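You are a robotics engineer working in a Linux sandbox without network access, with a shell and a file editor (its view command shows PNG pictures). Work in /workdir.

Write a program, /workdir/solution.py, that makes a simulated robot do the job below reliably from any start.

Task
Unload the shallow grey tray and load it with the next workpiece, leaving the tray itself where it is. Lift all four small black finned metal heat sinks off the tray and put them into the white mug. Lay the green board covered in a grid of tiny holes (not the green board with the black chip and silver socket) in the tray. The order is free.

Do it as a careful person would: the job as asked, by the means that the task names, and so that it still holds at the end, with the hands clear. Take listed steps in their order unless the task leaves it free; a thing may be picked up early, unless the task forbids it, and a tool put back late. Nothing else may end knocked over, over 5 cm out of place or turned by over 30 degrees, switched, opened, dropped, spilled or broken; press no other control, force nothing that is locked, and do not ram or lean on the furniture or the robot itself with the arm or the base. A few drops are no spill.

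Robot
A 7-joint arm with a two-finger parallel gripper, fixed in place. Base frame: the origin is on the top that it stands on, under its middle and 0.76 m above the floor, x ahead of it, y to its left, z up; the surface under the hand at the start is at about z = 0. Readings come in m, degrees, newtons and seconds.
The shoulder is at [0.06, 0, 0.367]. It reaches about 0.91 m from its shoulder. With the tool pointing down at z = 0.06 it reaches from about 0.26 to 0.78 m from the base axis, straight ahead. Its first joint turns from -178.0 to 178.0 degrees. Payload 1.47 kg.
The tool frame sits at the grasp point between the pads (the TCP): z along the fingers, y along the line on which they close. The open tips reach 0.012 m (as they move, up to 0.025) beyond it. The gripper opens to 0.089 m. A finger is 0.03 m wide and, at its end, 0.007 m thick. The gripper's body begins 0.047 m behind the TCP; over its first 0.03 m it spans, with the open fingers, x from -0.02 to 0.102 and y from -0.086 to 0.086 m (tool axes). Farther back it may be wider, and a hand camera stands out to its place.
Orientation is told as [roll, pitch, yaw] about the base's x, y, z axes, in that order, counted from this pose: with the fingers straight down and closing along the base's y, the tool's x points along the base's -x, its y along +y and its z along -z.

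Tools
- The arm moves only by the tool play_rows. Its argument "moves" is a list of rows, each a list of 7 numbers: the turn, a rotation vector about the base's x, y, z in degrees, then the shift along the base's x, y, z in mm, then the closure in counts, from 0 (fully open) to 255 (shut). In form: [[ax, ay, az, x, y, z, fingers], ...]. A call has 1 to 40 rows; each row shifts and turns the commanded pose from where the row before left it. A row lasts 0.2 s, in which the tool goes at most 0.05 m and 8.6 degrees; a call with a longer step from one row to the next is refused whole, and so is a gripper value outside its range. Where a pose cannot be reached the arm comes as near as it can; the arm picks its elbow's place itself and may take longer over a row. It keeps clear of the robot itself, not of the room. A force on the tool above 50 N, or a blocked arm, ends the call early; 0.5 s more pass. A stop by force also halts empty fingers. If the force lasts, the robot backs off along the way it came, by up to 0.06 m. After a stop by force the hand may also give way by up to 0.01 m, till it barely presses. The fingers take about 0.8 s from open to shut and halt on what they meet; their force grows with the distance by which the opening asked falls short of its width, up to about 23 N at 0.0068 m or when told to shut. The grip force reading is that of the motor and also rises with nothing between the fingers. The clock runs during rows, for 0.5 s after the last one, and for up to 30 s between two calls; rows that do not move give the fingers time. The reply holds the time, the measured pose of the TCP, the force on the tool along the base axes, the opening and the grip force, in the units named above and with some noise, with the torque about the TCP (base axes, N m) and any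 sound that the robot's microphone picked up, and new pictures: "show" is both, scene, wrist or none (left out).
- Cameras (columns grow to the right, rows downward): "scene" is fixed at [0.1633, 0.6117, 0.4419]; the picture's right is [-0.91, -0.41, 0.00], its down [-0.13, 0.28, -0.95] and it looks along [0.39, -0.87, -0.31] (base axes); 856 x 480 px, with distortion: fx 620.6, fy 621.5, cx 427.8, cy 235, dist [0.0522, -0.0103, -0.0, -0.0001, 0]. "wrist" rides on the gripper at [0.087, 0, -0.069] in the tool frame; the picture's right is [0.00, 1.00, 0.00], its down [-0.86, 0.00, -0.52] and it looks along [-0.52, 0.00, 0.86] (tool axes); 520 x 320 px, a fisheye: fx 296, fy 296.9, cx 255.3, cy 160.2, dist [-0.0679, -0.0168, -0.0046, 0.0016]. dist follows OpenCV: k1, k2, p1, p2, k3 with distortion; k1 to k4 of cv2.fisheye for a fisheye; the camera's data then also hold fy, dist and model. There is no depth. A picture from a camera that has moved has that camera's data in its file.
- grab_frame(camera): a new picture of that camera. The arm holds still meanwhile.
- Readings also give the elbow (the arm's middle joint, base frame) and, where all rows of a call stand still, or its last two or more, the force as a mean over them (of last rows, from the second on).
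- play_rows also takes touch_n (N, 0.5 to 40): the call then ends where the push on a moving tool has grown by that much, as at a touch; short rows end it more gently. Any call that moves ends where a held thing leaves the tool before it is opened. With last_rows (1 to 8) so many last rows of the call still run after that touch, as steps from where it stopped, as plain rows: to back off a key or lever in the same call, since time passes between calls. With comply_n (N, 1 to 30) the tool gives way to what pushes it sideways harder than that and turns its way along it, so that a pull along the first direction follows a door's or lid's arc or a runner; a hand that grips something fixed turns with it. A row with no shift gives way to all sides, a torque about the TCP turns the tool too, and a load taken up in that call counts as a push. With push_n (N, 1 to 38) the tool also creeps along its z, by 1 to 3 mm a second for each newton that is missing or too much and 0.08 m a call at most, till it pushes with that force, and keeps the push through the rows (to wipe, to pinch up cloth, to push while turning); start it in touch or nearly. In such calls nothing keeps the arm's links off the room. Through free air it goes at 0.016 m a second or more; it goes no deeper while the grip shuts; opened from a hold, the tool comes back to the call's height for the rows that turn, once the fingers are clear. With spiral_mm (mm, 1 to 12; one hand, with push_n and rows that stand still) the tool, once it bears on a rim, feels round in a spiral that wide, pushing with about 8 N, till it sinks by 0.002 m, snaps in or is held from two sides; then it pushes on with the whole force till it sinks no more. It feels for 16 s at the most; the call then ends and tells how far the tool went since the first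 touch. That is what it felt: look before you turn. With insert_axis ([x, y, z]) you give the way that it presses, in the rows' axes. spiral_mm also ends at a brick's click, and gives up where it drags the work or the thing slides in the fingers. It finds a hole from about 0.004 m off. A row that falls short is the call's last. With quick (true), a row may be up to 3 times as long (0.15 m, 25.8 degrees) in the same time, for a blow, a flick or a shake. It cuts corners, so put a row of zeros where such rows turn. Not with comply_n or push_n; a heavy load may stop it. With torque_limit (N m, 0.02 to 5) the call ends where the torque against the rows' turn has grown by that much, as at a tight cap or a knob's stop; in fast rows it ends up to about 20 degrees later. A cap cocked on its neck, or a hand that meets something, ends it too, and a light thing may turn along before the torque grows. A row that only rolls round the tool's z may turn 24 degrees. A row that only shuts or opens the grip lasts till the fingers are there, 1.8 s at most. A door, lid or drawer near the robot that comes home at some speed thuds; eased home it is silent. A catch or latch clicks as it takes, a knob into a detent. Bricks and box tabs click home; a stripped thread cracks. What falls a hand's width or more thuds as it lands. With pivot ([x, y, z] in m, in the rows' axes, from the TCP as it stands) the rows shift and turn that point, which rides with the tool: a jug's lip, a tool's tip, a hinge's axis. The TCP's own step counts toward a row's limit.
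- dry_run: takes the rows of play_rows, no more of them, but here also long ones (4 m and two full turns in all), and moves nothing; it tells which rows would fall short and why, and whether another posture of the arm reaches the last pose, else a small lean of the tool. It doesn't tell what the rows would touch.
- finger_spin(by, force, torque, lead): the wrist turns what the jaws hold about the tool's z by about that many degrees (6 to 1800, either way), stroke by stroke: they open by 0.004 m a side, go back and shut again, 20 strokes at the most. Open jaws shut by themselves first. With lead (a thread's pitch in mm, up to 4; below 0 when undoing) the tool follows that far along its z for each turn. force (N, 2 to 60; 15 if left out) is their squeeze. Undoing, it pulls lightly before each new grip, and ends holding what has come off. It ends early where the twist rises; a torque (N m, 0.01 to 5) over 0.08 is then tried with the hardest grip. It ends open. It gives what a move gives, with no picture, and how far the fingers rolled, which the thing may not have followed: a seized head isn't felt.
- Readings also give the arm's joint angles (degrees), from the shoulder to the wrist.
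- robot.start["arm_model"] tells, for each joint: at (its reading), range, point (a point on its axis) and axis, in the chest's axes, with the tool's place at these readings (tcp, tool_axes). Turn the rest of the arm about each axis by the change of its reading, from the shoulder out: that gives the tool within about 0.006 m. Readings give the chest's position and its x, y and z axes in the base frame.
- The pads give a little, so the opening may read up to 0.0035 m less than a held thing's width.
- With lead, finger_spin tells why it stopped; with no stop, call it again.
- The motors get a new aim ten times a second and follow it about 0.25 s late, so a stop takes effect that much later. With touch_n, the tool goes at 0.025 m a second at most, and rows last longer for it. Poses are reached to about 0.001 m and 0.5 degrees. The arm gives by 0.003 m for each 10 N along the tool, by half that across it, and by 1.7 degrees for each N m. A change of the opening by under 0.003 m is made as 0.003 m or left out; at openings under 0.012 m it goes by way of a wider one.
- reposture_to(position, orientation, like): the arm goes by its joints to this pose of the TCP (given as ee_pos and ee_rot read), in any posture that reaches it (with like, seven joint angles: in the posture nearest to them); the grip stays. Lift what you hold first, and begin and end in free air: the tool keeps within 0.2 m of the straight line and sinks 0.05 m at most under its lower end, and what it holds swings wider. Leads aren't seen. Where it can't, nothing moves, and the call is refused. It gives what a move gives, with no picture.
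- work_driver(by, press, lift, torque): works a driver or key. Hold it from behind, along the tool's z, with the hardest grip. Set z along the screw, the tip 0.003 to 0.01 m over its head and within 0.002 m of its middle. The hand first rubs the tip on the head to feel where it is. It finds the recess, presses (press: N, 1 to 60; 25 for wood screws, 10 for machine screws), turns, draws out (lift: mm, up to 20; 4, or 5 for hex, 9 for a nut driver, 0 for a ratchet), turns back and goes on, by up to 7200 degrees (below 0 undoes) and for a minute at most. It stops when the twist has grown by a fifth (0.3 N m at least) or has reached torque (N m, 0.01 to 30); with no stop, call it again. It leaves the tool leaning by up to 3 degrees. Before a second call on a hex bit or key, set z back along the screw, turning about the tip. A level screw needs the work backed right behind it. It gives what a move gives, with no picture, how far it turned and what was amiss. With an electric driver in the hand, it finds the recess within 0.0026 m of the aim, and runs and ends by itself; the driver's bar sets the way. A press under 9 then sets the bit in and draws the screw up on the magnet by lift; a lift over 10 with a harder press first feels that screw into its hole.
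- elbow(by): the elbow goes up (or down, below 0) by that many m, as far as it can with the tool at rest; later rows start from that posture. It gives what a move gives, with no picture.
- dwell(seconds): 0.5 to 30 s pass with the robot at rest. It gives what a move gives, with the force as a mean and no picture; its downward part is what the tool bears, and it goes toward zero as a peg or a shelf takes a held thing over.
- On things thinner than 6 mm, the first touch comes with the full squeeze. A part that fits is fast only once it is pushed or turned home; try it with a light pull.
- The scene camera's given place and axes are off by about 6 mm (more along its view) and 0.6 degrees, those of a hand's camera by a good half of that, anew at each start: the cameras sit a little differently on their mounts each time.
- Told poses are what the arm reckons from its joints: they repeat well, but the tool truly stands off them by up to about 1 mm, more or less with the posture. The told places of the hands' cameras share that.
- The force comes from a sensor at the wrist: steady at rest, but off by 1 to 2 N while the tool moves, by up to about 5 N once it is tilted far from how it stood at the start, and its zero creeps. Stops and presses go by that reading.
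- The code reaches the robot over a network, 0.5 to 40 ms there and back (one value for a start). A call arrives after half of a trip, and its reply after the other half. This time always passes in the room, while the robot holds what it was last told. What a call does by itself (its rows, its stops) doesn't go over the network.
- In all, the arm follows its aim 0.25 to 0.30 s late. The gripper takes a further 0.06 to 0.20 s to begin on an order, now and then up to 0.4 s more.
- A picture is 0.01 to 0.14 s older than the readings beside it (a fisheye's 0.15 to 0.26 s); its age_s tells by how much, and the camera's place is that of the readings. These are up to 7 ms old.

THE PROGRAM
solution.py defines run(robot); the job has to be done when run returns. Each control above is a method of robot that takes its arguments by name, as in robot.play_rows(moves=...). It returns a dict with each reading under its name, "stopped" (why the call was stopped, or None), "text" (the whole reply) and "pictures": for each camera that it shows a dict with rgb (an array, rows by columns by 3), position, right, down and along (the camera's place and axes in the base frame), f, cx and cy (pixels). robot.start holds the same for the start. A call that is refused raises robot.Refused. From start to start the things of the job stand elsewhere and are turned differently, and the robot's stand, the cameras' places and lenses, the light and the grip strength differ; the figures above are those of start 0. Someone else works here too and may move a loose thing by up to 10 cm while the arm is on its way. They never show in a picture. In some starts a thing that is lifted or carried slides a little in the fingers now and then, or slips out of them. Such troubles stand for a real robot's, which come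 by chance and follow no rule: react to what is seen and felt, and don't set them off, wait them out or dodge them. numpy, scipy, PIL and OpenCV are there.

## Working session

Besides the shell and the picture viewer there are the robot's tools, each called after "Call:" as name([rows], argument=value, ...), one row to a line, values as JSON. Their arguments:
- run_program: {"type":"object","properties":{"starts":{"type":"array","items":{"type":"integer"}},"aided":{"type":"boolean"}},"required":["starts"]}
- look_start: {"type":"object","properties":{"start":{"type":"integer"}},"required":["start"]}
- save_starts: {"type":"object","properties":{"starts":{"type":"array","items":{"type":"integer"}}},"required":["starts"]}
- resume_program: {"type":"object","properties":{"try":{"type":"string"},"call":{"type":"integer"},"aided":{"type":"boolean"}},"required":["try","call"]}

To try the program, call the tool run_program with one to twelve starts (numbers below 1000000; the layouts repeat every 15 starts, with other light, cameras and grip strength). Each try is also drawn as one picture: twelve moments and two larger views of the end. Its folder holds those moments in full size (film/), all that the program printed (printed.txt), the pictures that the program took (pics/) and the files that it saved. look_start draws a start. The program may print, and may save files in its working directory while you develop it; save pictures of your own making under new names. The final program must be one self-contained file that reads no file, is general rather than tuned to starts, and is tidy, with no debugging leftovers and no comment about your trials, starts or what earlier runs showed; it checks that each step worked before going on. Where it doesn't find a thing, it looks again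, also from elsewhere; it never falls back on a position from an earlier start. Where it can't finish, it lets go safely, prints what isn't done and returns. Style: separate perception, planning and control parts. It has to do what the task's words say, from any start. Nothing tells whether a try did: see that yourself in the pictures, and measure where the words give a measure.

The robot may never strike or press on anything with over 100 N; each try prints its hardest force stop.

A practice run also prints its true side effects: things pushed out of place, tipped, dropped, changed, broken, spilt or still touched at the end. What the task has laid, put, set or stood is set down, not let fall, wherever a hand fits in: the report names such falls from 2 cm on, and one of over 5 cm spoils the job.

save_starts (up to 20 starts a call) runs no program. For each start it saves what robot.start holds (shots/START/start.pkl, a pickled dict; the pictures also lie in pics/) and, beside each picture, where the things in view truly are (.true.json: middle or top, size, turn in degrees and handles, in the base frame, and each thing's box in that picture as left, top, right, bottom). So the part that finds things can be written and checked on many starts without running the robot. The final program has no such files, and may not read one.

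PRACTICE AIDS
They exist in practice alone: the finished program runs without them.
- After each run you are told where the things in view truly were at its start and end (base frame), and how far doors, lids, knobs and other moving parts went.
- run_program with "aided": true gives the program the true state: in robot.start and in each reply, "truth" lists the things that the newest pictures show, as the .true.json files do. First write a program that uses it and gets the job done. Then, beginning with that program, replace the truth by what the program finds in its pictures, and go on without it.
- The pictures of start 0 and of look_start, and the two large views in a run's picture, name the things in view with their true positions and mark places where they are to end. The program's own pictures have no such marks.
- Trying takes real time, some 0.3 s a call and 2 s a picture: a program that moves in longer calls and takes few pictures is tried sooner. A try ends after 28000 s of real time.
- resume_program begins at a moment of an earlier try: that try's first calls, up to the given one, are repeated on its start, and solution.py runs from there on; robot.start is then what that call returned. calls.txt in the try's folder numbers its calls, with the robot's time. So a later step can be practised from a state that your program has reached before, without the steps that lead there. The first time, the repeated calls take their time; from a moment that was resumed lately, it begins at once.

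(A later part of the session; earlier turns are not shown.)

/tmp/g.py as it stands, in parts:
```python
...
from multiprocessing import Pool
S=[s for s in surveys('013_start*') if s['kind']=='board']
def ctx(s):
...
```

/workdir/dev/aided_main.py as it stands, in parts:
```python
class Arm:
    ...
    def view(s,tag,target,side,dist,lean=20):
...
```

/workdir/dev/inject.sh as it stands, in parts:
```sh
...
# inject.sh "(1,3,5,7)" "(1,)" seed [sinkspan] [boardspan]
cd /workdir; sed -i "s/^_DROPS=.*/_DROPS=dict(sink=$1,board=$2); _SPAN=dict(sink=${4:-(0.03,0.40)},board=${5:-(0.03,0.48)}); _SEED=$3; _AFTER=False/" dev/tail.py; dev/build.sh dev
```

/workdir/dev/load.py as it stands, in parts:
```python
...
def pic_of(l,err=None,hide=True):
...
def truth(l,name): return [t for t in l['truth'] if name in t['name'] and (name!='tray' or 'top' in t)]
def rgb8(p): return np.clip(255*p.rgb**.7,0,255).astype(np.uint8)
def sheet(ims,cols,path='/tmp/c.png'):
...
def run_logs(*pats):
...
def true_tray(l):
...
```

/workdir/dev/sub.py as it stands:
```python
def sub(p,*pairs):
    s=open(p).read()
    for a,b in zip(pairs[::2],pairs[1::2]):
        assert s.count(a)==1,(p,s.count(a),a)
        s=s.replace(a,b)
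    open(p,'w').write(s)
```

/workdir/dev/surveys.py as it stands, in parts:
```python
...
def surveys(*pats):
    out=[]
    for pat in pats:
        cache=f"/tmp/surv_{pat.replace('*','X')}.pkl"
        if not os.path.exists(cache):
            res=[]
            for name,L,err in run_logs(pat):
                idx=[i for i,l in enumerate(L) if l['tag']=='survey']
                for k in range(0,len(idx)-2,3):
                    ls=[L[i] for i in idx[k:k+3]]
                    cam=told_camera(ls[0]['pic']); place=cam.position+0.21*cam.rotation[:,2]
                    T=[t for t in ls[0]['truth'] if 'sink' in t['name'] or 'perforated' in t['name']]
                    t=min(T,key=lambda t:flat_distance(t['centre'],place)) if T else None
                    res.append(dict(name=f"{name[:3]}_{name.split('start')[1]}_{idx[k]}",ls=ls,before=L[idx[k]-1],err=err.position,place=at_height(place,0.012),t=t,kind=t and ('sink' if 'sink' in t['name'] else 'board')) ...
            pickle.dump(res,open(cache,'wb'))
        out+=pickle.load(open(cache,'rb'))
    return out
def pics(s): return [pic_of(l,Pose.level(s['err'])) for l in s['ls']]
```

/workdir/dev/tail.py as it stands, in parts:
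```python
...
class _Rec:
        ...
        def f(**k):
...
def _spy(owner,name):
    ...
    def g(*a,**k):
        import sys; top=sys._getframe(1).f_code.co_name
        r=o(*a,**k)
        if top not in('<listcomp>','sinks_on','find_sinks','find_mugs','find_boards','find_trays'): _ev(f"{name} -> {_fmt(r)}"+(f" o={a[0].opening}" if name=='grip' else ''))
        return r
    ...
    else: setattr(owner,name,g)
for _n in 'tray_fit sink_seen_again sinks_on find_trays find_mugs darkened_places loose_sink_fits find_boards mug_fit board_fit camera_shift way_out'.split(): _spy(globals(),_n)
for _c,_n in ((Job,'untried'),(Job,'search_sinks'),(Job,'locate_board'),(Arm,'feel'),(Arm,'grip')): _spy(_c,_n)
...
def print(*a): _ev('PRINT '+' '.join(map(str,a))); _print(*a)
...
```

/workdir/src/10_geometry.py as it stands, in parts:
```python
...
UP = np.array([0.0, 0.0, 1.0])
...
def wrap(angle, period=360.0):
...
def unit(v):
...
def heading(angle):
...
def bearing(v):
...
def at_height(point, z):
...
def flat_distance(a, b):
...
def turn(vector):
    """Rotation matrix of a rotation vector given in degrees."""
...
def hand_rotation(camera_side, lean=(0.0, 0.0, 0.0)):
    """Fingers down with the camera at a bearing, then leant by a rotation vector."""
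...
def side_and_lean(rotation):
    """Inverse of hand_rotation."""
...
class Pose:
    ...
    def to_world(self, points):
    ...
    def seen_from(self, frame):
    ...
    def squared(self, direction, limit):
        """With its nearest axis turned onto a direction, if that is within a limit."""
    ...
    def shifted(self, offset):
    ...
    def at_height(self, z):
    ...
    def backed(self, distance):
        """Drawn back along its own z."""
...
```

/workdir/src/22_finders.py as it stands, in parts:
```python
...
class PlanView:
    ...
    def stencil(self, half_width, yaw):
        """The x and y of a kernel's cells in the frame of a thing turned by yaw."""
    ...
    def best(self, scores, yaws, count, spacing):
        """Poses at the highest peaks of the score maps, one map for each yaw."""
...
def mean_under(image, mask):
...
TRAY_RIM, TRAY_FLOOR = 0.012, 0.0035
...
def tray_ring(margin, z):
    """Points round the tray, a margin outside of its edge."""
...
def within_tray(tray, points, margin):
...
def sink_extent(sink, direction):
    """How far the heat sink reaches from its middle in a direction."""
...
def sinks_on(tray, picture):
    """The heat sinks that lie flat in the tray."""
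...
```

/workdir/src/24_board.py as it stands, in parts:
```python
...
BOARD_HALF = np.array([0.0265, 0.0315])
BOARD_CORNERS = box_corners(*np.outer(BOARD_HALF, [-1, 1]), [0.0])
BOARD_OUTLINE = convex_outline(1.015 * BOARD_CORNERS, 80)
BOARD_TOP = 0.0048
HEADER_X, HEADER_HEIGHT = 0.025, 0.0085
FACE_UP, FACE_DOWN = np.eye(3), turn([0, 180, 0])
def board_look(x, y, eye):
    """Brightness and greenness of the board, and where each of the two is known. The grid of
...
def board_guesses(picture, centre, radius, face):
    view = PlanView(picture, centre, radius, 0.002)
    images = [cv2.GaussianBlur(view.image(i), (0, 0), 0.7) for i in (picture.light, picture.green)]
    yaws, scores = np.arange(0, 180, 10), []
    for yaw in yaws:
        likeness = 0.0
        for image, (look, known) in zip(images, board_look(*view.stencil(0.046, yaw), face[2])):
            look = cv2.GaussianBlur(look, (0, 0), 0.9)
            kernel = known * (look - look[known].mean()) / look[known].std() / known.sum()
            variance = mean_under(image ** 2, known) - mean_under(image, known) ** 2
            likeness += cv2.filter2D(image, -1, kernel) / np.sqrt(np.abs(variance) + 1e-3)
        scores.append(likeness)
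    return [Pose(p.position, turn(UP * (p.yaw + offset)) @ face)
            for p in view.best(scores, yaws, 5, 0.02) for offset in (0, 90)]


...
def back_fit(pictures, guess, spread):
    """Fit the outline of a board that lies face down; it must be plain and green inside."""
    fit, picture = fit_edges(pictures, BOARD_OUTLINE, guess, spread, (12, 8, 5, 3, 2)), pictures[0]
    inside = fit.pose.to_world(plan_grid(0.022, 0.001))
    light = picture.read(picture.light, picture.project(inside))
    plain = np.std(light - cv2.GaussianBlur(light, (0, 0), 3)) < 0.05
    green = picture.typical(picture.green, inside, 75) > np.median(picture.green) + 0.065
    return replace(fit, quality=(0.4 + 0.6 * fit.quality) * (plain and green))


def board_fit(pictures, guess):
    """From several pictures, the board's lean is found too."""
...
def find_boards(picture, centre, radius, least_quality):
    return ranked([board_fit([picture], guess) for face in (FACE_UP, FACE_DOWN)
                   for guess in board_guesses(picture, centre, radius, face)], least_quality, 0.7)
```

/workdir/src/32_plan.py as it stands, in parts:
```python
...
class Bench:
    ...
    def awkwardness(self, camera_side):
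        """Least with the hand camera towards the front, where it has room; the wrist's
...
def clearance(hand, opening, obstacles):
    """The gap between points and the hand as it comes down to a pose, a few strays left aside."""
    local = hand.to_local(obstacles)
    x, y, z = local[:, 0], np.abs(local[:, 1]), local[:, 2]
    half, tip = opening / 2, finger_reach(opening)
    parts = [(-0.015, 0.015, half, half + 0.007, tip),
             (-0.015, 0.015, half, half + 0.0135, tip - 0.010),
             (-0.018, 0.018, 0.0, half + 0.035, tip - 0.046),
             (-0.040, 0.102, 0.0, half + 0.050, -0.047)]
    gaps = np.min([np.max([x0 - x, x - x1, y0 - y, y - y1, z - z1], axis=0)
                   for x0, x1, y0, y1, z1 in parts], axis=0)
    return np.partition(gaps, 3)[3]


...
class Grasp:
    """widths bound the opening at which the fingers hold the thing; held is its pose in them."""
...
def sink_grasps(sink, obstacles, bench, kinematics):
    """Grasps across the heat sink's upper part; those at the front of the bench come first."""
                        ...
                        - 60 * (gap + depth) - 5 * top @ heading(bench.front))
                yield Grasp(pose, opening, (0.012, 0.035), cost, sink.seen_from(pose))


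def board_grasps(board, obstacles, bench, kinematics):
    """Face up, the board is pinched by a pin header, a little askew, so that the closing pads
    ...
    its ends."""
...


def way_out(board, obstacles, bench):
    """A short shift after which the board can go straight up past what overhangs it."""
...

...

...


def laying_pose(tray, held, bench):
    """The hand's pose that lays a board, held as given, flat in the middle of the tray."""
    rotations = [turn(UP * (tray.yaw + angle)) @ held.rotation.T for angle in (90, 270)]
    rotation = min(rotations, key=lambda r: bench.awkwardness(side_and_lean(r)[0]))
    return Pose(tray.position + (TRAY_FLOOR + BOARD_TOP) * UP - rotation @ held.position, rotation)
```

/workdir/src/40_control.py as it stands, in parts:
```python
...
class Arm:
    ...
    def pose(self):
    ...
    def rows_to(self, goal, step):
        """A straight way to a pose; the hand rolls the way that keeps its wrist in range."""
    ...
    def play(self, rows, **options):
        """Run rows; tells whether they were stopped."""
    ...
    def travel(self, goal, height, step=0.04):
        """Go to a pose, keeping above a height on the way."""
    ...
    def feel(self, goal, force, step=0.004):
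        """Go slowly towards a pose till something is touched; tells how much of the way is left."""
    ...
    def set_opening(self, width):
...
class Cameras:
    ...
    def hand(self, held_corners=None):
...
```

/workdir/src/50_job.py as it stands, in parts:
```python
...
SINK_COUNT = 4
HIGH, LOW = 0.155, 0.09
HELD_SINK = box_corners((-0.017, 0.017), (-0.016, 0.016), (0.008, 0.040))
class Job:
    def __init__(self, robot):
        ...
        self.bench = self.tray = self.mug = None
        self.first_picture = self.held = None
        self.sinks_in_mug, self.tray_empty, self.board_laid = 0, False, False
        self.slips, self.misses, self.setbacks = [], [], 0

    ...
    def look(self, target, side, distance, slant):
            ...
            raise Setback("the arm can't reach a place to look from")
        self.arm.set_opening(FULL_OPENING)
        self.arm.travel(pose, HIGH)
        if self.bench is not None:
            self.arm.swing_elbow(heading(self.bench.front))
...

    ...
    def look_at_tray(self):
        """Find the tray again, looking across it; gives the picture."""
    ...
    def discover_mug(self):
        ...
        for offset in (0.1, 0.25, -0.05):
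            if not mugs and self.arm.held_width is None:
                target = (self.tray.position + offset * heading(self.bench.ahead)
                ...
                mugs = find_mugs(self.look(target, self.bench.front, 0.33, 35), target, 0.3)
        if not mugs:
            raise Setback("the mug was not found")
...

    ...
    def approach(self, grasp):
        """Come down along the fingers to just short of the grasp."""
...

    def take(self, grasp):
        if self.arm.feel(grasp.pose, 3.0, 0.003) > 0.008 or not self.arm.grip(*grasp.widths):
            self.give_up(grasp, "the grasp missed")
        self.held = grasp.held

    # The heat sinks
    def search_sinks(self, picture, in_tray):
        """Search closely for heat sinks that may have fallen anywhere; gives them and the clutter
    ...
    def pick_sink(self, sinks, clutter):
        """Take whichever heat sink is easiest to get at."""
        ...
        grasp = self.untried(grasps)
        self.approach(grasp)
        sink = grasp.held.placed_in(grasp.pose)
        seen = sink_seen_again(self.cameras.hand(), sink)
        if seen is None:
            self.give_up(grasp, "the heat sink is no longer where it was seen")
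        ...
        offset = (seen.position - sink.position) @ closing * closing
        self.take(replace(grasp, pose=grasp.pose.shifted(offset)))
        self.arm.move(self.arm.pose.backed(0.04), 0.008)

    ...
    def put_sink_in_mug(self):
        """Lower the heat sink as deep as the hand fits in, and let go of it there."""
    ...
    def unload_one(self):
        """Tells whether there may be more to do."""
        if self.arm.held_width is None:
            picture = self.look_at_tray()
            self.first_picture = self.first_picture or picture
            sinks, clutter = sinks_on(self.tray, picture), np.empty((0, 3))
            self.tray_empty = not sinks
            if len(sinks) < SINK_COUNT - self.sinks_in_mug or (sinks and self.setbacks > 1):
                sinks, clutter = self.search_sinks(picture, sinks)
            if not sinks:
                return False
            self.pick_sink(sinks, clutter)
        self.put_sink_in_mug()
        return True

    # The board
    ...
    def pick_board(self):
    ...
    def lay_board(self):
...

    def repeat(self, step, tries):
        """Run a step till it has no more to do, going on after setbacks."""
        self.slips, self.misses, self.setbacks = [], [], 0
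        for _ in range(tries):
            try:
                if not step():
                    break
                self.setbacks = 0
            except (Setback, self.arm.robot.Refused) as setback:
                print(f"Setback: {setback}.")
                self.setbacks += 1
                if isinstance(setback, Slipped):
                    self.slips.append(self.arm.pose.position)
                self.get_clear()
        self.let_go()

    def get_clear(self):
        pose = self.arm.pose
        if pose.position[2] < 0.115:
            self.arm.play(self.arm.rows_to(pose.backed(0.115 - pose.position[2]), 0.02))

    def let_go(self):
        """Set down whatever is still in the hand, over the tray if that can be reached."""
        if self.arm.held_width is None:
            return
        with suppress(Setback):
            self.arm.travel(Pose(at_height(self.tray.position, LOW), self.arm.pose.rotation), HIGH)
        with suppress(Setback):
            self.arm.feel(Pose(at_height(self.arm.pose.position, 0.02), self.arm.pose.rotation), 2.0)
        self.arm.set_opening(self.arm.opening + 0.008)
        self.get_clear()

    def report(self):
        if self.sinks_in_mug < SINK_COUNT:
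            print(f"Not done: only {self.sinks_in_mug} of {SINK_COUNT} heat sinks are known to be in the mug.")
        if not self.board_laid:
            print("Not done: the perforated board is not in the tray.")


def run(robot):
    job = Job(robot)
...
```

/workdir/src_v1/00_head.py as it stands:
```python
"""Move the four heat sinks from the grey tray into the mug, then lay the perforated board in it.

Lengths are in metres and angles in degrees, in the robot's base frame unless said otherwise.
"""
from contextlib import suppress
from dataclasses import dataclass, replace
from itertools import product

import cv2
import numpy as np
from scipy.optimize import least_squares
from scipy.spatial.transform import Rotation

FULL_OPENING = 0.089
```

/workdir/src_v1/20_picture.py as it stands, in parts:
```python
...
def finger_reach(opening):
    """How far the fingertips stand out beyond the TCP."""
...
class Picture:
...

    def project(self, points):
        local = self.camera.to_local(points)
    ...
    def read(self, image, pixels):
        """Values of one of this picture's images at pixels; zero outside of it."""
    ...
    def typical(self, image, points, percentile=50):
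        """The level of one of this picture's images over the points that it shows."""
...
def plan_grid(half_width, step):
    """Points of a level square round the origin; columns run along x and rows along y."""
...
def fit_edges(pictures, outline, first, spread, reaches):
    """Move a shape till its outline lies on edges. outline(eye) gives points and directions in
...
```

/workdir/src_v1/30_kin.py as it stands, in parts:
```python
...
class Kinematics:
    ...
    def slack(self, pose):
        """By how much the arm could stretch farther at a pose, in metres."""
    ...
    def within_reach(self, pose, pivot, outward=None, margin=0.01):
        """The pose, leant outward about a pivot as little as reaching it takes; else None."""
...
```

```bash
cd /workdir && cat > /tmp/b.py <<'EOF'
exec(open('dev/surveys.py').read())
from copy import copy
from multiprocessing import Pool
S=[s for s in surveys('013_start*','014_start*') if s['kind']=='board' and s['t']['tilt']>140]
def gd(p,k):
    q=copy(p); q.grey=p.grey*np.exp(-k*(p.green-np.median(p.green))); return q
_bf=back_fit
def one(s):
    global back_fit
    P=pics(s); txt=s['name'].ljust(10)+f" t{s['t']['tilt']:<3} y{s['t']['yaw']}"
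    for k in (0,3,6,10):
        back_fit=lambda pictures,guess,spread: _bf([gd(p,k) for p in pictures],guess,spread)
        fs=sorted([board_fit(P,b) for p in P for b in find_boards(p,s['place'],0.12,0.5)[:2]],key=lambda f:-f.quality)
        if not fs: txt+=' | none'; continue
        b=fs[0].pose
        txt+=f" | q{fs[0].quality:.2f} e{np.round(1000*(b.to_world([0,0,0.0034])-s['t']['centre'])).astype(int)} y{wrap(b.yaw-s['t']['yaw'],180):.0f} t{np.degrees(np.arccos(b.rotation[2,2])):.0f}"
    return txt
if __name__=='__main__':
    with Pool(2) as pool: print('\n'.join(pool.map(one,S)))
EOF
python /tmp/b.py
```

```text
013_1_29   t180 y53.0 | q0.71 e[10 -4 -7] y89 t174 | q0.81 e[4 1 5] y0 t179 | q0.81 e[4 1 5] y0 t179 | q0.82 e[4 1 6] y0 t179
013_3_34   t173 y42.0 | q0.94 e[0 0 0] y0 t173 | q0.94 e[0 0 0] y0 t173 | q0.94 e[0 0 0] y0 t172 | q0.94 e[0 0 1] y0 t172
013_7_32   t180 y-160.0 | q0.90 e[-1  0  0] y-1 t178 | q0.96 e[-1  0  0] y-1 t178 | q0.98 e[-1  0  1] y-1 t178 | q0.97 e[-1  0  1] y-1 t177
014_3_45   t177 y33.0 | q0.90 e[ 0 -1 -1] y-0 t178 | q0.90 e[ 0 -1 -1] y-0 t178 | q0.90 e[ 0 -1 -1] y-0 t178 | q0.92 e[ 0 -1  0] y-0 t178
014_3_56   t180 y47.0 | q0.62 e[ 1 -8 -3] y90 t173 | q0.75 e[0 1 8] y-1 t163 | q0.78 e[-1  0  7] y-1 t162 | q0.79 e[0 0 6] y-1 t163
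014_3_62   t180 y46.0 | q0.70 e[ 6 -6 -5] y-88 t176 | q0.80 e[2 0 2] y-0 t171 | q0.81 e[ 6 -6 -5] y-89 t176 | q0.81 e[ 6 -6 -5] y-89 t175
014_3_73   t174 y0.0 | q0.61 e[2 1 3] y79 t177 | q0.65 e[2 0 2] y79 t176 | q0.00 e[  3 -11  -4] y-46 t173 | q0.00 e[39 84 11] y45 t0
014_3_78   t174 y0.0 | q0.00 e[293 314   2] y46 t0 | q0.00 e[293 314   2] y46 t0 | q0.00 e[293 314   2] y46 t0 | q0.00 e[293 314   2] y46 t0
014_3_90   t174 y0.0 | q0.00 e[293 314   1] y45 t0 | q0.00 e[293 314   1] y45 t0 | q0.00 e[293 314   1] y45 t0 | q0.00 e[293 314   1] y45 t0
014_3_97   t174 y0.0 | q0.69 e[4 2 8] y-1 t170 | q0.81 e[3 1 6] y-1 t171 | q0.86 e[2 1 6] y-0 t171 | q0.90 e[2 1 5] y0 t169
014_3_102  t174 y0.0 | q0.00 e[293 314   2] y47 t0 | q0.00 e[293 314   2] y47 t0 | q0.00 e[293 314   2] y47 t0 | q0.00 e[293 314   2] y47 t0
014_3_114  t174 y0.0 | q0.00 e[293 314   2] y44 t0 | q0.00 e[293 314   2] y44 t0 | q0.00 e[293 314   2] y44 t0 | q0.00 e[293 314   2] y44 t0
```

```bash
cd /workdir && python - <<'EOF'
exec(open('dev/load.py').read())
L=pickle.load(open('runs/013_start9/log.pkl','rb'))
for i in range(26,len(L)):
    t=truth(L[i],'perforated'); print(i,L[i]['tag'],t and (t[0]['centre'],t[0]['yaw'],t[0]['tilt']),np.round(L[i]['state']['ee_pos'],3))
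# in-tray quality in earlier runs
for name,L,err in run_logs('010_start1[0-4]','011_start*','014_start[135]'):
    for i,l in enumerate(L):
        t=truth(l,'perforated'); tr=true_tray(l)
        if l['tag']=='look_at_tray' and tr is not None and t and flat_distance(t[0]['centre'],tr.position)<0.05:
            p=pic_of(l,err); bs=[board_fit([p],g) for face in (FACE_UP,FACE_DOWN) for g in board_guesses(p,tr.position+0.008*UP,0.04,face)]
            bs=sorted(bs,key=lambda f:-f.quality)
            print(name,i,t[0]['tilt'],[(round(f.quality,2),np.round(1000*f.pose.seen_from(tr).position).astype(int).tolist(),int(f.pose.rotation[2,2])) for f in bs[:3]],round(p.typical(p.green,bs[0].pose.to_world(plan_grid(.022,.002)))-p.typical(p.green,tr.to_world(tray_ring(-0.011,0.006))),2))
EOF
```

```text
26 locate_board ([0.613, 0.585, 0.013], -126.0, 0) [0.526 0.545 0.212]
27 close_look_at_board ([0.613, 0.585, 0.013], -126.0, 0) [0.591 0.561 0.109]
28 pick_board ([0.613, 0.585, 0.013], -126.0, 0) [0.577 0.533 0.128]
29 after ([0.451, 0.454, 0.017], -127.0, 1) [0.431 0.417 0.186]
30 survey ([0.451, 0.454, 0.017], -127.0, 1) [0.459 0.455 0.124]
31 survey ([0.451, 0.454, 0.017], -127.0, 1) [0.432 0.424 0.124]
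32 survey ([0.451, 0.454, 0.017], -127.0, 1) [0.428 0.481 0.125]
33 locate_board ([0.451, 0.454, 0.017], -127.0, 1) [0.436 0.426 0.202]
34 locate_board ([0.451, 0.454, 0.017], -127.0, 1) [0.527 0.544 0.213]
35 close_look_at_board ([0.451, 0.454, 0.017], -127.0, 1) [0.447 0.451 0.115]
36 pick_board ([0.451, 0.454, 0.017], -127.0, 1) [0.435 0.433 0.14 ]
010_start10 25 0 [(np.float64(0.75), [3, 3, 14], 0), (np.float64(0.58), [17, -13, -28], 1), (np.float64(0.31), [-30, 18, 45], 0)] 0.16
010_start11 29 0 [(np.float64(0.71), [2, 3, 11], 0), (np.float64(0.62), [-57, -24, -31], 1), (np.float64(0.56), [55, 0, 4], 1)] 0.24
010_start12 28 0 [(np.float64(0.73), [-1, 4, 15], 1), (np.float64(0.5), [13, -13, -28], 0), (np.float64(0.39), [-31, 18, 46], 1)] 0.24
010_start13 26 0 [(np.float64(0.69), [3, 4, 14], 1), (np.float64(0.45), [16, -13, -28], 1), (np.float64(0.38), [-27, 22, 52], 0)] 0.21
010_start13 32 0 [(np.float64(0.75), [2, 2, 11], 1), (np.float64(0.48), [14, -12, -28], 1), (np.float64(0.39), [-29, 20, 47], 0)] 0.2
010_start14 25 0 [(np.float64(0.7), [2, 3, 14], 1), (np.float64(0.45), [14, -12, -25], 1), (np.float64(0.29), [-24, 16, 40], 0)] 0.23
010_start14 31 0 [(np.float64(0.77), [3, 0, 7], 1), (np.float64(0.55), [15, -9, -21], 1), (np.float64(0.38), [-36, 11, 30], 1)] 0.19
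011_start17 27 0 [(np.float64(0.61), [2, 3, 14], 0), (np.float64(0.47), [-29, 18, 45], 1), (np.float64(0.29), [-27, 50, 0], 1)] 0.23
011_start3 25 0 [(np.float64(0.7), [3, 2, 11], 0), (np.float64(0.62), [-55, -31, -27], 1), (np.float64(0.56), [59, -10, -9], 1)] 0.21
011_start30 25 0 [(np.float64(0.69), [1, -2, 15], 0), (np.float64(0.49), [-11, -14, -16], 1), (np.float64(0.41), [-32, 12, 42], 0)] 0.25
011_start4 25 0 [(np.float64(0.73), [-2, 3, 13], 0), (np.float64(0.56), [11, -10, -25], 1), (np.float64(0.33), [-30, 59, 28], 0)] 0.15
011_start5 27 0 [(np.float64(0.67), [-11, 2, 12], 1), (np.float64(0.6), [39, 18, 49], 1), (np.float64(0.54), [9, 52, -44], 1)] 0.22
011_start6 28 0 [(np.float64(0.71), [-1, 3, 14], 0), (np.float64(0.47), [13, -12, -25], 0), (np.float64(0.41), [-33, 16, 39], 1)] 0.24
014_start1 57 0 [(np.float64(0.8), [-2, 8, 16], 0), (np.float64(0.59), [50, 11, 29], 0), (np.float64(0.52), [11, -6, -21], 1)] 0.18
014_start3 53 180 [(np.float64(0.58), [15, 52, -32], 1), (np.float64(0.57), [54, -3, 11], 1), (np.float64(0.48), [-49, -2, -10], 1)] 0.01
014_start3 65 180 [(np.float64(0.59), [55, -4, 5], 1), (np.float64(0.51), [10, -14, -4], 1), (np.float64(0.5), [-55, -13, -30], 1)] 0.0
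014_start5 58 0 [(np.float64(0.78), [1, -1, 8], 1), (np.float64(0.63), [-58, -27, -35], 0), (np.float64(0.61), [55, -6, 3], 1)] 0.2
```

```bash
cd /workdir && rm -rf src_v2 && cp -r src src_v2 && python - <<'EOF'
exec(open('dev/sub.py').read())
sub('src/00_head.py','from contextlib import suppress\n','from contextlib import suppress\nfrom copy import copy\n')
sub('src/20_picture.py','''    def project(self, points):''','''    def with_green_dark(self):
        """A copy in whose grey image green things stand out as dark."""
        other = copy(self)
        other.grey = self.grey * np.exp(4 * (np.median(self.green) - self.green))
        return other

    def project(self, points):''')
sub('src/24_board.py','''    fit, picture = fit_edges(pictures, BOARD_OUTLINE, guess, spread, (12, 8, 5, 3, 2)), pictures[0]
    inside = fit.pose.to_world(plan_grid(0.022, 0.001))
''','''    fit = fit_edges([picture.with_green_dark() for picture in pictures],
                    BOARD_OUTLINE, guess, spread, (12, 8, 5, 3, 2))
    picture, inside = pictures[0], fit.pose.to_world(plan_grid(0.022, 0.001))
''','''least_quality, 0.7)
''','''least_quality, 0.7)


def board_in(tray, picture):
    """The board's pose if it lies within the tray's walls, else None."""
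    floor = picture.typical(picture.green, tray.to_world(tray_ring(-0.011, TRAY_FLOOR)), 30)
    for board in find_boards(picture, tray.position + (TRAY_FLOOR + BOARD_TOP) * UP, 0.05, 0.5):
        green = picture.typical(picture.green, board.to_world(plan_grid(0.022, 0.002)), 30)
        if green > floor + 0.05 and within_tray(tray, board.to_world(BOARD_CORNERS), 0.004):
            return board
    return None
''')
sub('src/32_plan.py','''    parts = [(-0.015, 0.015, half, half + 0.007, tip),
             (-0.015, 0.015, half, half + 0.0135, tip - 0.010),
             (-0.018, 0.018, 0.0, half + 0.035, tip - 0.046),
             (-0.040, 0.102, 0.0, half + 0.050, -0.047)]
    gaps = np.min([np.max([x0 - x, x - x1, y0 - y, y - y1, z - z1], axis=0)
                   for x0, x1, y0, y1, z1 in parts], axis=0)
''','''    parts = [(-0.015, 0.015, half + 0.007, tip),
             (-0.015, 0.015, half + 0.0135, tip - 0.010),
             (-0.018, 0.018, half + 0.035, tip - 0.046),
             (-0.040, 0.102, half + 0.050, -0.047)]
    gaps = np.min([np.max([x0 - x, x - x1, y - y1, z - z1], axis=0)
                   for x0, x1, y1, z1 in parts], axis=0)
''','''"""The gap between points and the hand as it comes down to a pose, a few strays left aside."""''',
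'''"""The gap between points and the room that the hand sweeps as it comes down to a pose and
    shuts, a few stray points left aside."""''',
'''yield Grasp(pose, opening, (0.012, 0.035), cost, sink.seen_from(pose))''',
'''widths = (0.012, 2 * sink_extent(sink, closing) + 0.002)
                yield Grasp(pose, opening, widths, cost, sink.seen_from(pose))''')
EOF
cat > /tmp/t.py <<'EOF'
exec(open('dev/load.py').read())
for name,L,err in run_logs('010_start1[0-4]','011_start*','014_start[135]'):
    out=[]
    for i,l in enumerate(L):
        t=truth(l,'perforated'); tr=true_tray(l)
        if l['tag']=='look_at_tray' and tr is not None:
            near=bool(t) and flat_distance(t[0]['centre'],tr.position)<0.07
            if not near and len([s for s in truth(l,'sink') if flat_distance(s['centre'],tr.position)<0.08])>1: continue
            b=board_in(tr,pic_of(l,err)); out.append(f"{i}:{'T'+str(t[0]['tilt']) if near else '-'}/{None if b is None else np.round(1000*b.seen_from(tr).position).astype(int)}")
    print(name,*out)
EOF
python /tmp/t.py
```

```text
010_start10 17:-/None 25:T0/[ 3  3 14]
010_start11 21:-/None 29:T0/[ 2  3 11]
010_start12 20:-/None 28:T0/[-1  4 15]
010_start13 18:-/None 26:T0/[ 3  4 15] 32:T0/[ 2  2 11]
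010_start14 17:-/None 25:T0/[ 2  3 14] 31:T0/[3 0 8]
011_start17 19:-/None 27:T0/[ 2  3 14]
011_start3 17:-/None 25:T0/[ 3  2 11]
011_start30 17:-/None 25:T0/[ 1 -1 15]
011_start4 17:-/None 25:T0/[-2  3 13]
011_start5 19:-/None 27:T0/[-11   2  11]
011_start6 20:-/None 28:T0/[-1  3 14]
014_start1 31:-/None 35:-/None 57:T0/[-2  8 16]
014_start3 17:-/None 24:-/None 29:-/None 36:-/None 53:T180/None 65:T180/None
014_start5 21:-/None 26:-/None 33:-/None 40:-/None 58:T0/[ 1 -1  8]
```

```bash
cd /workdir && cat > /tmp/t2.py <<'EOF'
exec(open('dev/load.py').read())
for name,L,err in run_logs('014_start3'):
    ims=[]
    for i in (53,65):
        l=L[i]; tr=true_tray(l); p=pic_of(l,err); t=truth(l,'perforated')[0]; print(t['centre'],t['yaw'])
        for g in board_guesses(p,tr.position+0.008*UP,0.05,FACE_DOWN):
            f=fit_edges([p.with_green_dark()],BOARD_OUTLINE,g,[0.006,0.006,0.005,0,0,10],(12,8,5,3,2))
            inside=f.pose.to_world(plan_grid(0.022,0.001)); light=p.read(p.light,p.project(inside))
            print(np.round(g.position,3),round(g.yaw),'->',np.round(f.pose.position,3),round(f.pose.yaw),round(f.quality,2),'plain',round(float(np.std(light-cv2.GaussianBlur(light,(0,0),3))),3),'green',round(p.typical(p.green,inside,75)-np.median(p.green),3),round(p.typical(p.green,inside,30)-p.typical(p.green,tr.to_world(tray_ring(-0.011,TRAY_FLOOR)),30),3))
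        ims+= [rgb8(p)[90:220,150:370], np.repeat(np.clip(128+600*p.green,0,255).astype(np.uint8)[90:220,150:370,None],3,2), np.repeat(np.clip(400*p.with_green_dark().grey,0,255).astype(np.uint8)[90:220,150:370,None],3,2)]
    sheet([cv2.resize(i,None,fx=2,fy=2) for i in ims],3)
EOF
python /tmp/t2.py
```

```text
[0.349, 0.332, 0.011] 47.0
[0.365 0.33  0.008] -30 -> [0.36  0.335 0.01 ] -43 0.46 plain 0.079 green 0.193 0.115
[0.365 0.33  0.008] 60 -> [0.356 0.34  0.014] 52 0.4 plain 0.079 green 0.162 0.098
[0.351, 0.332, 0.011] 46.0
[0.372 0.333 0.008] -10 -> [0.364 0.331 0.016] -16 0.2 plain 0.069 green 0.163 0.113
[0.372 0.333 0.008] 80 -> [0.36  0.337 0.011] 71 0.22 plain 0.088 green 0.15 0.103
```

View /tmp/c.png

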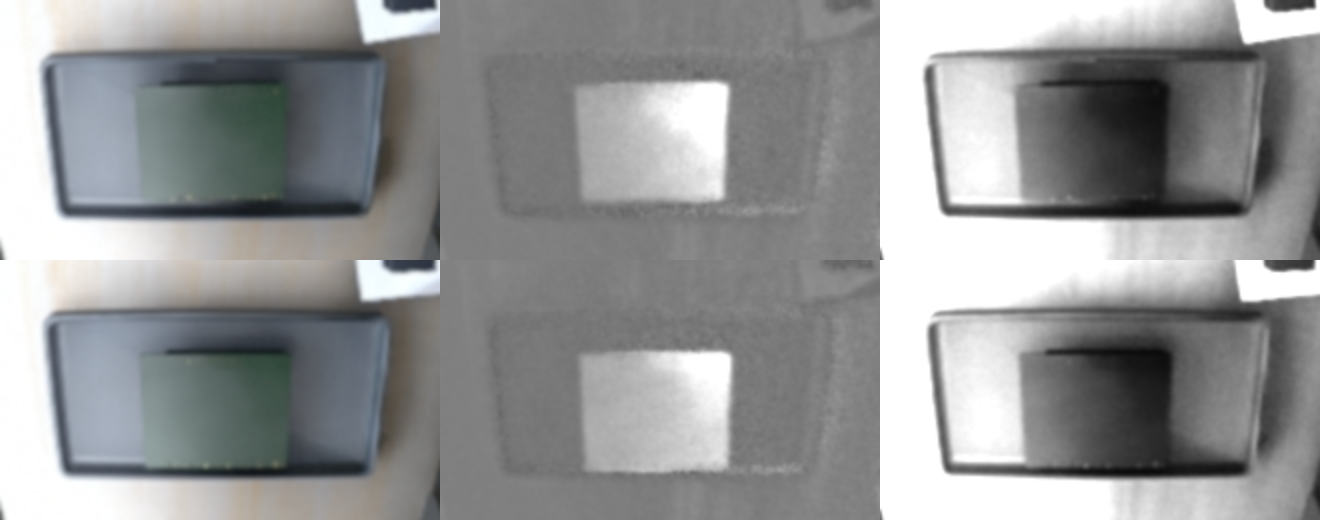

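```bash
cd /workdir && python - <<'EOF'
exec(open('dev/sub.py').read())
sub('src/20_picture.py','''    def with_green_dark(self):
        """A copy in whose grey image green things stand out as dark."""
        other = copy(self)
        other.grey = self.grey * np.exp(4 * (np.median(self.green) - self.green))
''','''    def with_green_dark(self):
        """A copy whose grey image shows only colour: the greener, the darker."""
        other = copy(self)
        other.grey = np.exp(4 * (np.median(self.green) - self.green))
''')
sub('src/24_board.py','''    fit = fit_edges([picture.with_green_dark() for picture in pictures],
                    BOARD_OUTLINE, guess, spread, (12, 8, 5, 3, 2))
''','''    fit = max((fit_edges(views, BOARD_OUTLINE, guess, spread, (12, 8, 5, 3, 2))
               for views in (pictures, [picture.with_green_dark() for picture in pictures])),
              key=lambda fit: fit.quality)
''','''    yaws, scores = np.arange(0, 180, 10), []
    for yaw in yaws:
        likeness = 0.0
        for image, (look, known) in zip(images, board_look(*view.stencil(0.046, yaw), face[2])):
            look = cv2.GaussianBlur(look, (0, 0), 0.9)
            kernel = known * (look - look[known].mean()) / look[known].std() / known.sum()
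            variance = mean_under(image ** 2, known) - mean_under(image, known) ** 2
            likeness += cv2.filter2D(image, -1, kernel) / np.sqrt(np.abs(variance) + 1e-3)
        scores.append(likeness)
    return [Pose(p.position, turn(UP * (p.yaw + offset)) @ face)
            for p in view.best(scores, yaws, 5, 0.02) for offset in (0, 90)]
''','''    yaws, scores = np.arange(0, 180, 10), ([], [])
    for yaw in yaws:
        looks = board_look(*view.stencil(0.046, yaw), face[2])
        for image, (look, known), likeness in zip(images, looks, scores):
            look = cv2.GaussianBlur(look, (0, 0), 0.9)
            kernel = known * (look - look[known].mean()) / look[known].std() / known.sum()
            variance = mean_under(image ** 2, known) - mean_under(image, known) ** 2
            likeness.append(cv2.filter2D(image, -1, kernel) / np.sqrt(np.abs(variance) + 1e-3))
    peaks = view.best(np.add(*scores), yaws, 5, 0.02) + view.best(scores[1], yaws, 2, 0.02)
    return [Pose(p.position, turn(UP * (p.yaw + offset)) @ face) for p in peaks for offset in (0, 90)]
''')
EOF
cat > /tmp/b.py <<'EOF'
exec(open('dev/surveys.py').read())
from multiprocessing import Pool
S=[s for s in surveys('013_start*','014_start*') if s['kind']=='board']
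def one(s):
    P=pics(s); txt=s['name'].ljust(10)+f" t{s['t']['tilt']:<3} d{1000*flat_distance(s['place'],s['t']['centre']):<4.0f}"; t0=time.time()
    fs=sorted([board_fit(P,b) for p in P for b in find_boards(p,s['place'],0.12,0.5)[:2]],key=lambda f:-f.quality*(f.visible>0.6))
    if not fs: return txt+' none'
    b=fs[0].pose; e=1000*(b.to_world([0,0,0.0018 if b.rotation[2,2]>0 else 0.0034])-s['t']['centre'])
    good=np.abs(e).max()<4 and abs(wrap(b.yaw-s['t']['yaw'],180))<5
    if good and fs[0].quality>0.72: return None
    if not good and fs[0].quality<0.6 and flat_distance(s['place'],s['t']['centre'])>0.12: return None
    return txt+f" q{fs[0].quality:.2f} e{np.round(e).astype(int)} y{wrap(b.yaw-s['t']['yaw'],180):.0f} t{np.degrees(np.arccos(b.rotation[2,2])):.0f} {time.time()-t0:.0f}s"
if __name__=='__main__':
    with Pool(2) as pool: R=pool.map(one,S)
    print(len(S)); print('\n'.join(r for r in R if r))
EOF
python /tmp/t.py | tail -4; time python /tmp/b.py
```

```text
011_start6 20:-/None 28:T0/[-1  3 14]
014_start1 31:-/None 35:-/None 57:T0/[-2  8 16]
014_start3 17:-/None 24:-/None 29:-/None 36:-/None 53:T180/[ 0  2 18] 65:T180/[-1 -2 20]
014_start5 21:-/None 26:-/None 33:-/None 40:-/None 58:T0/[ 1 -1  8]
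91
013_1_22   t0   d37   q0.86 e[ 4 -1  7] y-0 t2 12s
013_1_29   t180 d4    q0.81 e[4 1 4] y-0 t179 8s
013_15_40  t1   d7    q0.71 e[-1 -1 -2] y-2 t7 13s
013_5_30   t8   d5    q0.77 e[ 0 -1 -4] y-1 t9 11s
014_1_38   t0   d35   q0.74 e[4 2 8] y-2 t15 11s
014_1_44   t0   d39   q0.58 e[-23 -21   8] y10 t4 12s
014_2_43   t0   d38   q0.00 e[ 1  0 -3] y-1 t0 5s
014_2_49   t101 d87   q0.00 e[-24 -23  -4] y46 t0 2s
014_2_73   t101 d87   q0.00 e[-24 -21  -1] y47 t0 3s
014_2_97   t101 d87   q0.00 e[-24 -20   1] y48 t0 3s
014_2_121  t101 d87   q0.00 e[-24 -21  -1] y47 t0 2s
014_2_133  t101 d227  q0.61 e[269   7 -13] y-61 t26 12s
014_2_145  t101 d87   q0.00 e[-24 -20   1] y47 t0 2s
014_2_169  t101 d86   q0.00 e[-24 -21  -1] y47 t0 2s
014_2_181  t101 d227  q0.62 e[268   7 -13] y-60 t26 10s
014_2_193  t101 d86   q0.00 e[-24 -23  -4] y47 t0 2s
014_3_39   t0   d38   q0.00 e[ 1  0 -6] y-1 t0 6s
014_3_45   t177 d39   q0.95 e[ 0 -3 -8] y-0 t178 5s
014_4_39   t0   d35   q0.00 e[ 2  3 -4] y1 t0 6s
014_4_57   t39  d46   q0.42 e[-32 113 -60] y-15 t28 8s
014_4_64   t39  d95   q0.00 e[-38  58 -22] y81 t0 4s
014_4_75   t39  d78   q0.38 e[ -7   0 -24] y-7 t16 7s
014_4_80   t39  d92   q0.00 e[-40  47  -3] y75 t0 2s
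014_4_92   t39  d73   q0.00 e[ 24 117 -68] y-26 t0 4s
014_4_99   t39  d49   q0.00 e[  8  12 -75] y-3 t0 5s
014_4_116  t39  d45   q0.00 e[ -4  -1 -25] y-1 t0 5s
014_4_123  t39  d96   q0.00 e[-38  57 -21] y81 t0 5s
014_4_128  t39  d290  none
014_4_140  t39  d73   q0.00 e[ 23 117 -67] y-26 tnan 3s
014_4_147  t39  d48   q0.39 e[ -33 -126  -63] y58 t28 7s
014_5_48   t9   d42   q0.54 e[ 0 -1  0] y0 t8 11s/tmp/b.py:12: RuntimeWarning: invalid value encountered in arccos
  return txt+f" q{fs[0].quality:.2f} e{np.round(e).astype(int)} y{wrap(b.yaw-s['t']['yaw'],180):.0f} t{np.degrees(np.arccos(b.rotation[2,2])):.0f} {time.time()-t0:.0f}s"

real	6m1.251s
user	11m42.326s
sys	0m0.556s
```

```bash
cd /workdir && python - <<'EOF'
exec(open('dev/sub.py').read())
sub('dev/surveys.py','''                idx=[i for i,l in enumerate(L) if l['tag']=='survey']
''','''                idx=[i for i,l in enumerate(L) if l['tag']=='survey']
                if int(name[:3])>13: idx=[j for i in idx[::2] for j in (i-1,i,i+1)]
''')
s=open('src/32_plan.py').read()
a=s.index('def board_grasps'); b=s.index('def way_out')
s=s[:a]+'''def board_holds(board, bench):
    """Ways to hold the board: the point to grasp in its frame, the hand's x and z, the width
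    and a cost. A pin header is pinched a little askew, so that the closing pads swing the board
    towards the front, out from under what lies behind it. Its ends do if no header is at hand."""
    normal, across = board.rotation[:, 2], board.rotation[:, 1]
    for offset, end in product((0.0, -0.014, 0.014, -0.027, 0.027), (-1, 1)):
        cost = abs(offset) / 0.015
        for x in (-HEADER_X, HEADER_X) if normal[2] > 0 else ():
            hold = np.array([x, offset, HEADER_HEIGHT])
            twist = 5 * np.sign(np.cross(board.rotation @ hold, heading(bench.front))[2])
            yield hold, turn(-twist * normal) @ (end * across), -normal, HEADER_WIDTH, cost
        along = end * unit(np.cross(across, UP))
        down = end * np.cross(across, along)
        yield np.array([offset, 0.0, 0.0]), along, down, 2 * BOARD_HALF[1], cost + 8


def board_grasps(board, obstacles, bench, kinematics):
    for hold, along, down, width, cost in board_holds(board, bench):
        top, opening, depth = board.to_world(hold), width + 0.012, finger_reach(width) - 0.0075
        upright = Pose(top, np.array([along, np.cross(down, along), down]).T).backed(depth)
        outward = bearing(top - kinematics.shoulder)
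        askew = wrap(board.yaw - outward, 180)
        pose = kinematics.within_reach(upright, top, outward + askew * (abs(askew) < 30), 0.008)
        if pose is not None:
            crowding = max(0.0, 0.002 - clearance(pose, opening, obstacles)) / 0.001
            uneven = width * abs(pose.rotation[:, 1] @ down) / 0.004
            cost += (crowding + uneven + bench.awkwardness(bearing(along))
                     - 10 * kinematics.slack(upright))
            rotation = board.seen_from(pose).squared(np.array([0, 1, 0]), 45).rotation
            widths = (max(width - 0.003, 0.0012), width + 0.004)
            yield Grasp(pose, opening, widths, cost, Pose(depth * UP - rotation @ hold, rotation))


'''+s[b:]
a=s.index('def laying_pose'); b=s.index('\n\n\n',a)
s=s[:a]+'''def laying_pose(tray, held, bench):
    """The hand's pose that lays a board, held as given, in the middle of the tray: as flat as
    it can without leaning too far."""
    hands = [side_and_lean(turn(UP * (tray.yaw + angle)) @ face @ held.rotation.T)
             for angle in (90, 270) for face in [FACE_UP if held.rotation[2, 2] < 0 else FACE_DOWN]]
    side, lean = min(hands, key=lambda hand: bench.awkwardness(hand[0]))
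    rotation = hand_rotation(side, lean * 40 / max(np.linalg.norm(lean), 40))
    return Pose(tray.position + (TRAY_FLOOR + BOARD_TOP) * UP - rotation @ held.position, rotation)'''+s[b:]
open('src/32_plan.py','w').write(s)
sub('src/24_board.py','HEADER_X, HEADER_HEIGHT = 0.025, 0.0085','HEADER_X, HEADER_WIDTH, HEADER_HEIGHT = 0.025, 0.002, 0.0085')
sub('src/50_job.py',
'''        self.first_picture = self.held = None
        self.sinks_in_mug, self.tray_empty, self.board_laid = 0, False, False
''','''        self.first_picture = self.held = self.refuge = self.laid_board = None
        self.sinks_in_mug, self.tray_empty = 0, False
''',
'''        self.arm.set_opening(FULL_OPENING)
        self.arm.travel(pose, HIGH)
''','''        if self.arm.held_width is None:
            self.arm.set_opening(FULL_OPENING)
        self.arm.travel(pose, HIGH)
''',
'''            if not mugs and self.arm.held_width is None:''','''            if not mugs:''',
'''    def take(self, grasp):
''','''    def take(self, grasp, refuge):
        """Grasp a thing; refuge is where the hand can set it down should anything go amiss."""
''','''        self.held = grasp.held
''','''        self.held, self.refuge = grasp.held, refuge
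''','''self.take(replace(grasp, pose=grasp.pose.shifted(offset)))''','''self.take(replace(grasp, pose=grasp.pose.shifted(offset)), grasp.pose)''',
'''        if self.arm.held_width is None:
            picture = self.look_at_tray()
            self.first_picture = self.first_picture or picture
            sinks, clutter = sinks_on(self.tray, picture), np.empty((0, 3))
            self.tray_empty = not sinks
            if len(sinks) < SINK_COUNT - self.sinks_in_mug or (sinks and self.setbacks > 1):
                sinks, clutter = self.search_sinks(picture, sinks)
            if not sinks:
                return False
            self.pick_sink(sinks, clutter)
        self.put_sink_in_mug()
        return True
''','''        picture = self.look_at_tray()
        self.first_picture = self.first_picture or picture
        sinks, clutter = sinks_on(self.tray, picture), np.empty((0, 3))
        self.tray_empty = not sinks
        if len(sinks) < SINK_COUNT - self.sinks_in_mug or (sinks and self.setbacks > 1):
            sinks, clutter = self.search_sinks(picture, sinks)
        if sinks:
            self.pick_sink(sinks, clutter)
            self.put_sink_in_mug()
        return bool(sinks)
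''','''        self.approach(grasp)
        self.take(grasp)
''','''        self.approach(grasp)
        board_fit([self.cameras.hand()], board)
        self.take(grasp, laying_pose(self.tray, grasp.held, self.bench))
''',
'''        if self.arm.held_width is None:
            self.pick_board()
        self.lay_board()
        picture = self.look_at_tray()
        boards = find_boards(picture, self.tray.position + (TRAY_FLOOR + BOARD_TOP) * UP, 0.08, 0.4)
        self.board_laid = bool(boards) and within_tray(self.tray, boards[0].to_world(BOARD_CORNERS), 0.003)
        return not self.board_laid
''','''        picture = self.look_at_tray()
        self.laid_board = board_in(self.tray, picture)
        if self.laid_board is None:
            self.pick_board()
            self.lay_board()
        return self.laid_board is None
''')
s=open('src/50_job.py').read()
a=s.index('    def repeat'); b=s.index('def run(robot)')
s=s[:a]+'''    def repeat(self, step, tries):
        """Run a step till it has no more to do, going on after setbacks."""
        self.slips, self.misses, self.setbacks = [], [], 0
        for _ in range(tries):
            try:
                if not step():
                    return
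                self.setbacks = 0
            except (Setback, self.arm.robot.Refused) as setback:
                print(f"Setback: {setback}.")
                self.setbacks += 1
                if isinstance(setback, Slipped):
                    self.slips.append(self.arm.pose.position)
                self.get_clear()
                self.let_go()

    def get_clear(self):
        pose = self.arm.pose
        if pose.position[2] < CLEAR:
            with suppress(Setback):
                self.arm.play(self.arm.rows_to(pose.backed(CLEAR - pose.position[2]), 0.02))

    def let_go(self):
        """Set down whatever is still in the hand."""
        if self.arm.held_width is None:
            return
        with suppress(Setback):
            self.arm.travel(self.refuge.at_height(LOW), HIGH, 0.025)
        with suppress(Setback):
            self.arm.feel(self.arm.pose.at_height(self.refuge.position[2] - 0.005), 2.0)
        self.arm.set_opening(self.arm.opening + 0.008)
        self.get_clear()

    def report(self):
        if self.sinks_in_mug < SINK_COUNT:
            print(f"Not done: only {self.sinks_in_mug} heat sinks are known to be in the mug.")
        if self.laid_board is None:
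            print("Not done: the perforated board is not in the tray.")
        elif self.laid_board.rotation[2, 2] < 0:
            print("The perforated board is in the tray, but it lies face down.")


'''+s[b:]
s=s.replace('HIGH, LOW = 0.155, 0.09','HIGH, CLEAR, LOW = 0.155, 0.115, 0.09')
open('src/50_job.py','w').write(s)
sub('dev/tail.py','find_boards mug_fit','find_boards board_in mug_fit',"'find_boards','find_trays'","'find_boards','find_trays','board_in'")
EOF
rm /tmp/surv_014*; sed -i "s/surveys('013_start\*')/surveys('013_start*','014_start[0145]')/; s/def one(s):/def one(s):\n    if flat_distance(s['place'],s['t']['centre'])>0.1: return '',None/" /tmp/g.py; sed -i "s/print('\\\\n'.join(r\[0\] for r in R))/print('\\\\n'.join(r[0] for r in R if r[0]))/" /tmp/g.py; time python /tmp/g.py
```

```text
0_22   t0   e[ 1 -2  0] c1.4,2.4 cl2 held[14 25 26] side105 out[0 7 4] 11s
0_29   t10  e[2 0 4] c-3.0,-2.1 cl4 held[  0 -25  26] side95 out[0 7 4] 12s
1_22   t0   e[ 4 -1  7] c1.2,2.4 cl3 held[ 0 25 26] side99 out[0 7 4] 10s
1_29   t180 e[4 1 4] c10.4,11.7 cl1 held[-14   0  13] side3 out[0 7 4] 9s
10_20  t0   e[ 0 -1  0] c4.0,4.6 cl0 held[-14  25  26] side105 out[0 7 4] 11s
10_28  t24  e[ 2 -1  4] c-3.1,-2.1 cl19 held[  0 -25  26] side85 out[0 7 4] 11s
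15_26  t0   e[ 0 -1 -3] c1.2,1.4 cl1 held[ 0 25 26] side105 out[0 7 4] 11s
15_33  t9   e[-1 -1 -1] c-1.0,-0.7 cl11 held[ 0 25 26] side112 out[0 7 4] 11s
15_40  t1   e[-1  0 -2] c-0.8,0.1 cl8 held[ 0 25 26] side110 out[0 7 4] 12s
15_49  t10  e[-2  0  2] c-1.8,-0.9 cl1 held[ 0 25 26] side116 out[-3  6  4] 11s
2_22   t0   e[ 0 -1  0] c3.3,4.4 cl0 held[ 0 25 26] side105 out[0 7 4] 10s
2_29   t2   e[0 0 1] c0.3,1.2 cl5 held[ 0 25 26] side102 out[0 7 4] 10s
2_36   t8   e[-1  1  0] c-0.4,0.5 cl10 held[  0 -25  26] side71 out[7 0 4] 11s
2_43   t0   e[0 0 2] c2.6,2.7 cl-1 held[-14  25  26] side80 out[3 6 4] 10s
3_27   t0   e[ 1  0 -1] c1.1,2.0 cl2 held[ 0 25 26] side99 out[0 7 4] 12s
3_34   t173 e[0 0 0] c14.8,15.7 cl-4 held[-14   0  13] side-7 out[0 7 4] 9s
4_23   t0   e[0 2 0] c2.5,3.4 cl6 held[-14  25  26] side105 out[0 7 4] 12s
4_30   t2   e[0 2 0] c2.7,3.0 cl1 held[ 27 -25  26] side87 out[13  7  4] 11s
4_37   t1   e[-1  2 -1] c-0.2,0.7 cl4 held[  0 -25  26] side98 out[0 7 4] 11s
5_23   t0   e[1 0 1] c1.6,2.9 cl2 held[ 0 25 26] side99 out[0 7 4] 11s
5_30   t8   e[ 0 -1 -4] c2.3,3.6 cl0 held[-14 -25  26] side92 out[-4 -6  4] 12s
5_37   t0   e[-3 -2  1] c2.4,4.1 cl-1 held[-27 -25  26] side77 out[0 7 4] 12s
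6_21   t0   e[ 0 -1 -1] c2.5,3.4 cl5 held[-14  25  26] side105 out[0 7 4] 12s
6_28   t9   e[-1  0 -2] c0.1,0.3 cl3 held[  0 -25  26] side89 out[-7  0  4] 11s
6_35   t1   e[-1  0 -1] c-0.1,0.8 cl4 held[  0 -25  26] side95 out[4 6 4] 11s
6_42   t1   e[-1 -1 -1] c-0.5,0.4 cl3 held[ 0 25 26] side104 out[ 6 -4  4] 10s
7_25   t0   e[ 0 -1  0] c3.7,3.8 cl-1 held[ 0 25 26] side99 out[0 7 4] 12s
7_32   t180 e[-1  0 -1] c13.6,14.1 cl-4 held[ 0  0 13] side-30 out[0 7 4] 9s
8_25   t0   e[ 1 -1  0] c1.6,2.5 cl3 held[ 0 25 26] side105 out[0 7 4] 12s
8_32   t1   e[ 0  0 -2] c-0.0,0.8 cl5 held[  0 -25  26] side110 out[4 6 4] 11s
9_23   t0   e[ 1 -1  0] c2.1,2.8 cl1 held[ 0 25 26] side99 out[0 7 4] 13s
9_30   t1   e[ 0 -1  0] c1.0,1.5 cl0 held[  0 -25  26] side88 out[7 0 4] 11s
1_37   t0   e[4 0 6] c3.8,4.5 cl0 held[-14  25  26] side99 out[-3  6  4] 11s
1_42   t0   e[3 0 6] c2.5,3.8 cl2 held[-14  25  26] side96 out[-3  6  4] 12s
1_47   t0   e[3 0 7] c2.1,2.8 cl1 held[  0 -25  26] side96 out[0 7 4] 11s
1_52   t0   e[2 0 7] c2.1,2.4 cl4 held[-14  25  26] side105 out[0 7 4] 12s
4_38   t0   e[0 2 0] c4.1,4.5 cl1 held[-27  25  27] side105 out[0 7 4] 10s
4_47   t39  none
4_55   t39  e[0 2 1] c16.9,19.7 cl-5 held[ 0  0 13] side23 out[6 3 4] 11s
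4_63   t39  none
4_71   t39  e[0 2 1] c18.4,18.9 cl-6 held[ 0  0 13] side23 out[6 3 4] 11s
4_90   t39  none
4_98   t39  e[1 3 1] c17.4,18.1 cl-4 held[ 5  0 26] side22 out[6 3 4] 13s
4_106  t39  none
4_114  t39  e[1 3 1] c13.5,17.0 cl-0 held[ 5  0 26] side22 out[6 3 4] 12s
4_122  t39  none
4_130  t39  e[0 2 2] c18.1,20.3 cl-6 held[ 0  0 13] side23 out[6 3 4] 13s
4_138  t39  none
4_146  t39  e[0 2 1] c16.9,18.8 cl-4 held[ 6  0 26] side22 out[6 3 4] 13s
4_154  t39  none
4_162  t39  e[0 2 1] c17.8,17.9 cl-6 held[ 0  0 13] side23 out[6 3 4] 8s
5_42   t0   e[ 1  0 -1] c1.1,2.1 cl6 held[ 0 25 26] side99 out[-6  4  4] 8s
5_47   t9   e[1 0 2] c-1.6,-0.8 cl5 held[-14  25  26] side93 out[0 7 4] 7s
5_53   t9   e[1 1 2] c-2.4,-1.9 cl8 held[  0 -25  26] side82 out[4 6 4] 7s
real	5m3.703s
user	9m43.579s
sys	0m1.051s
```

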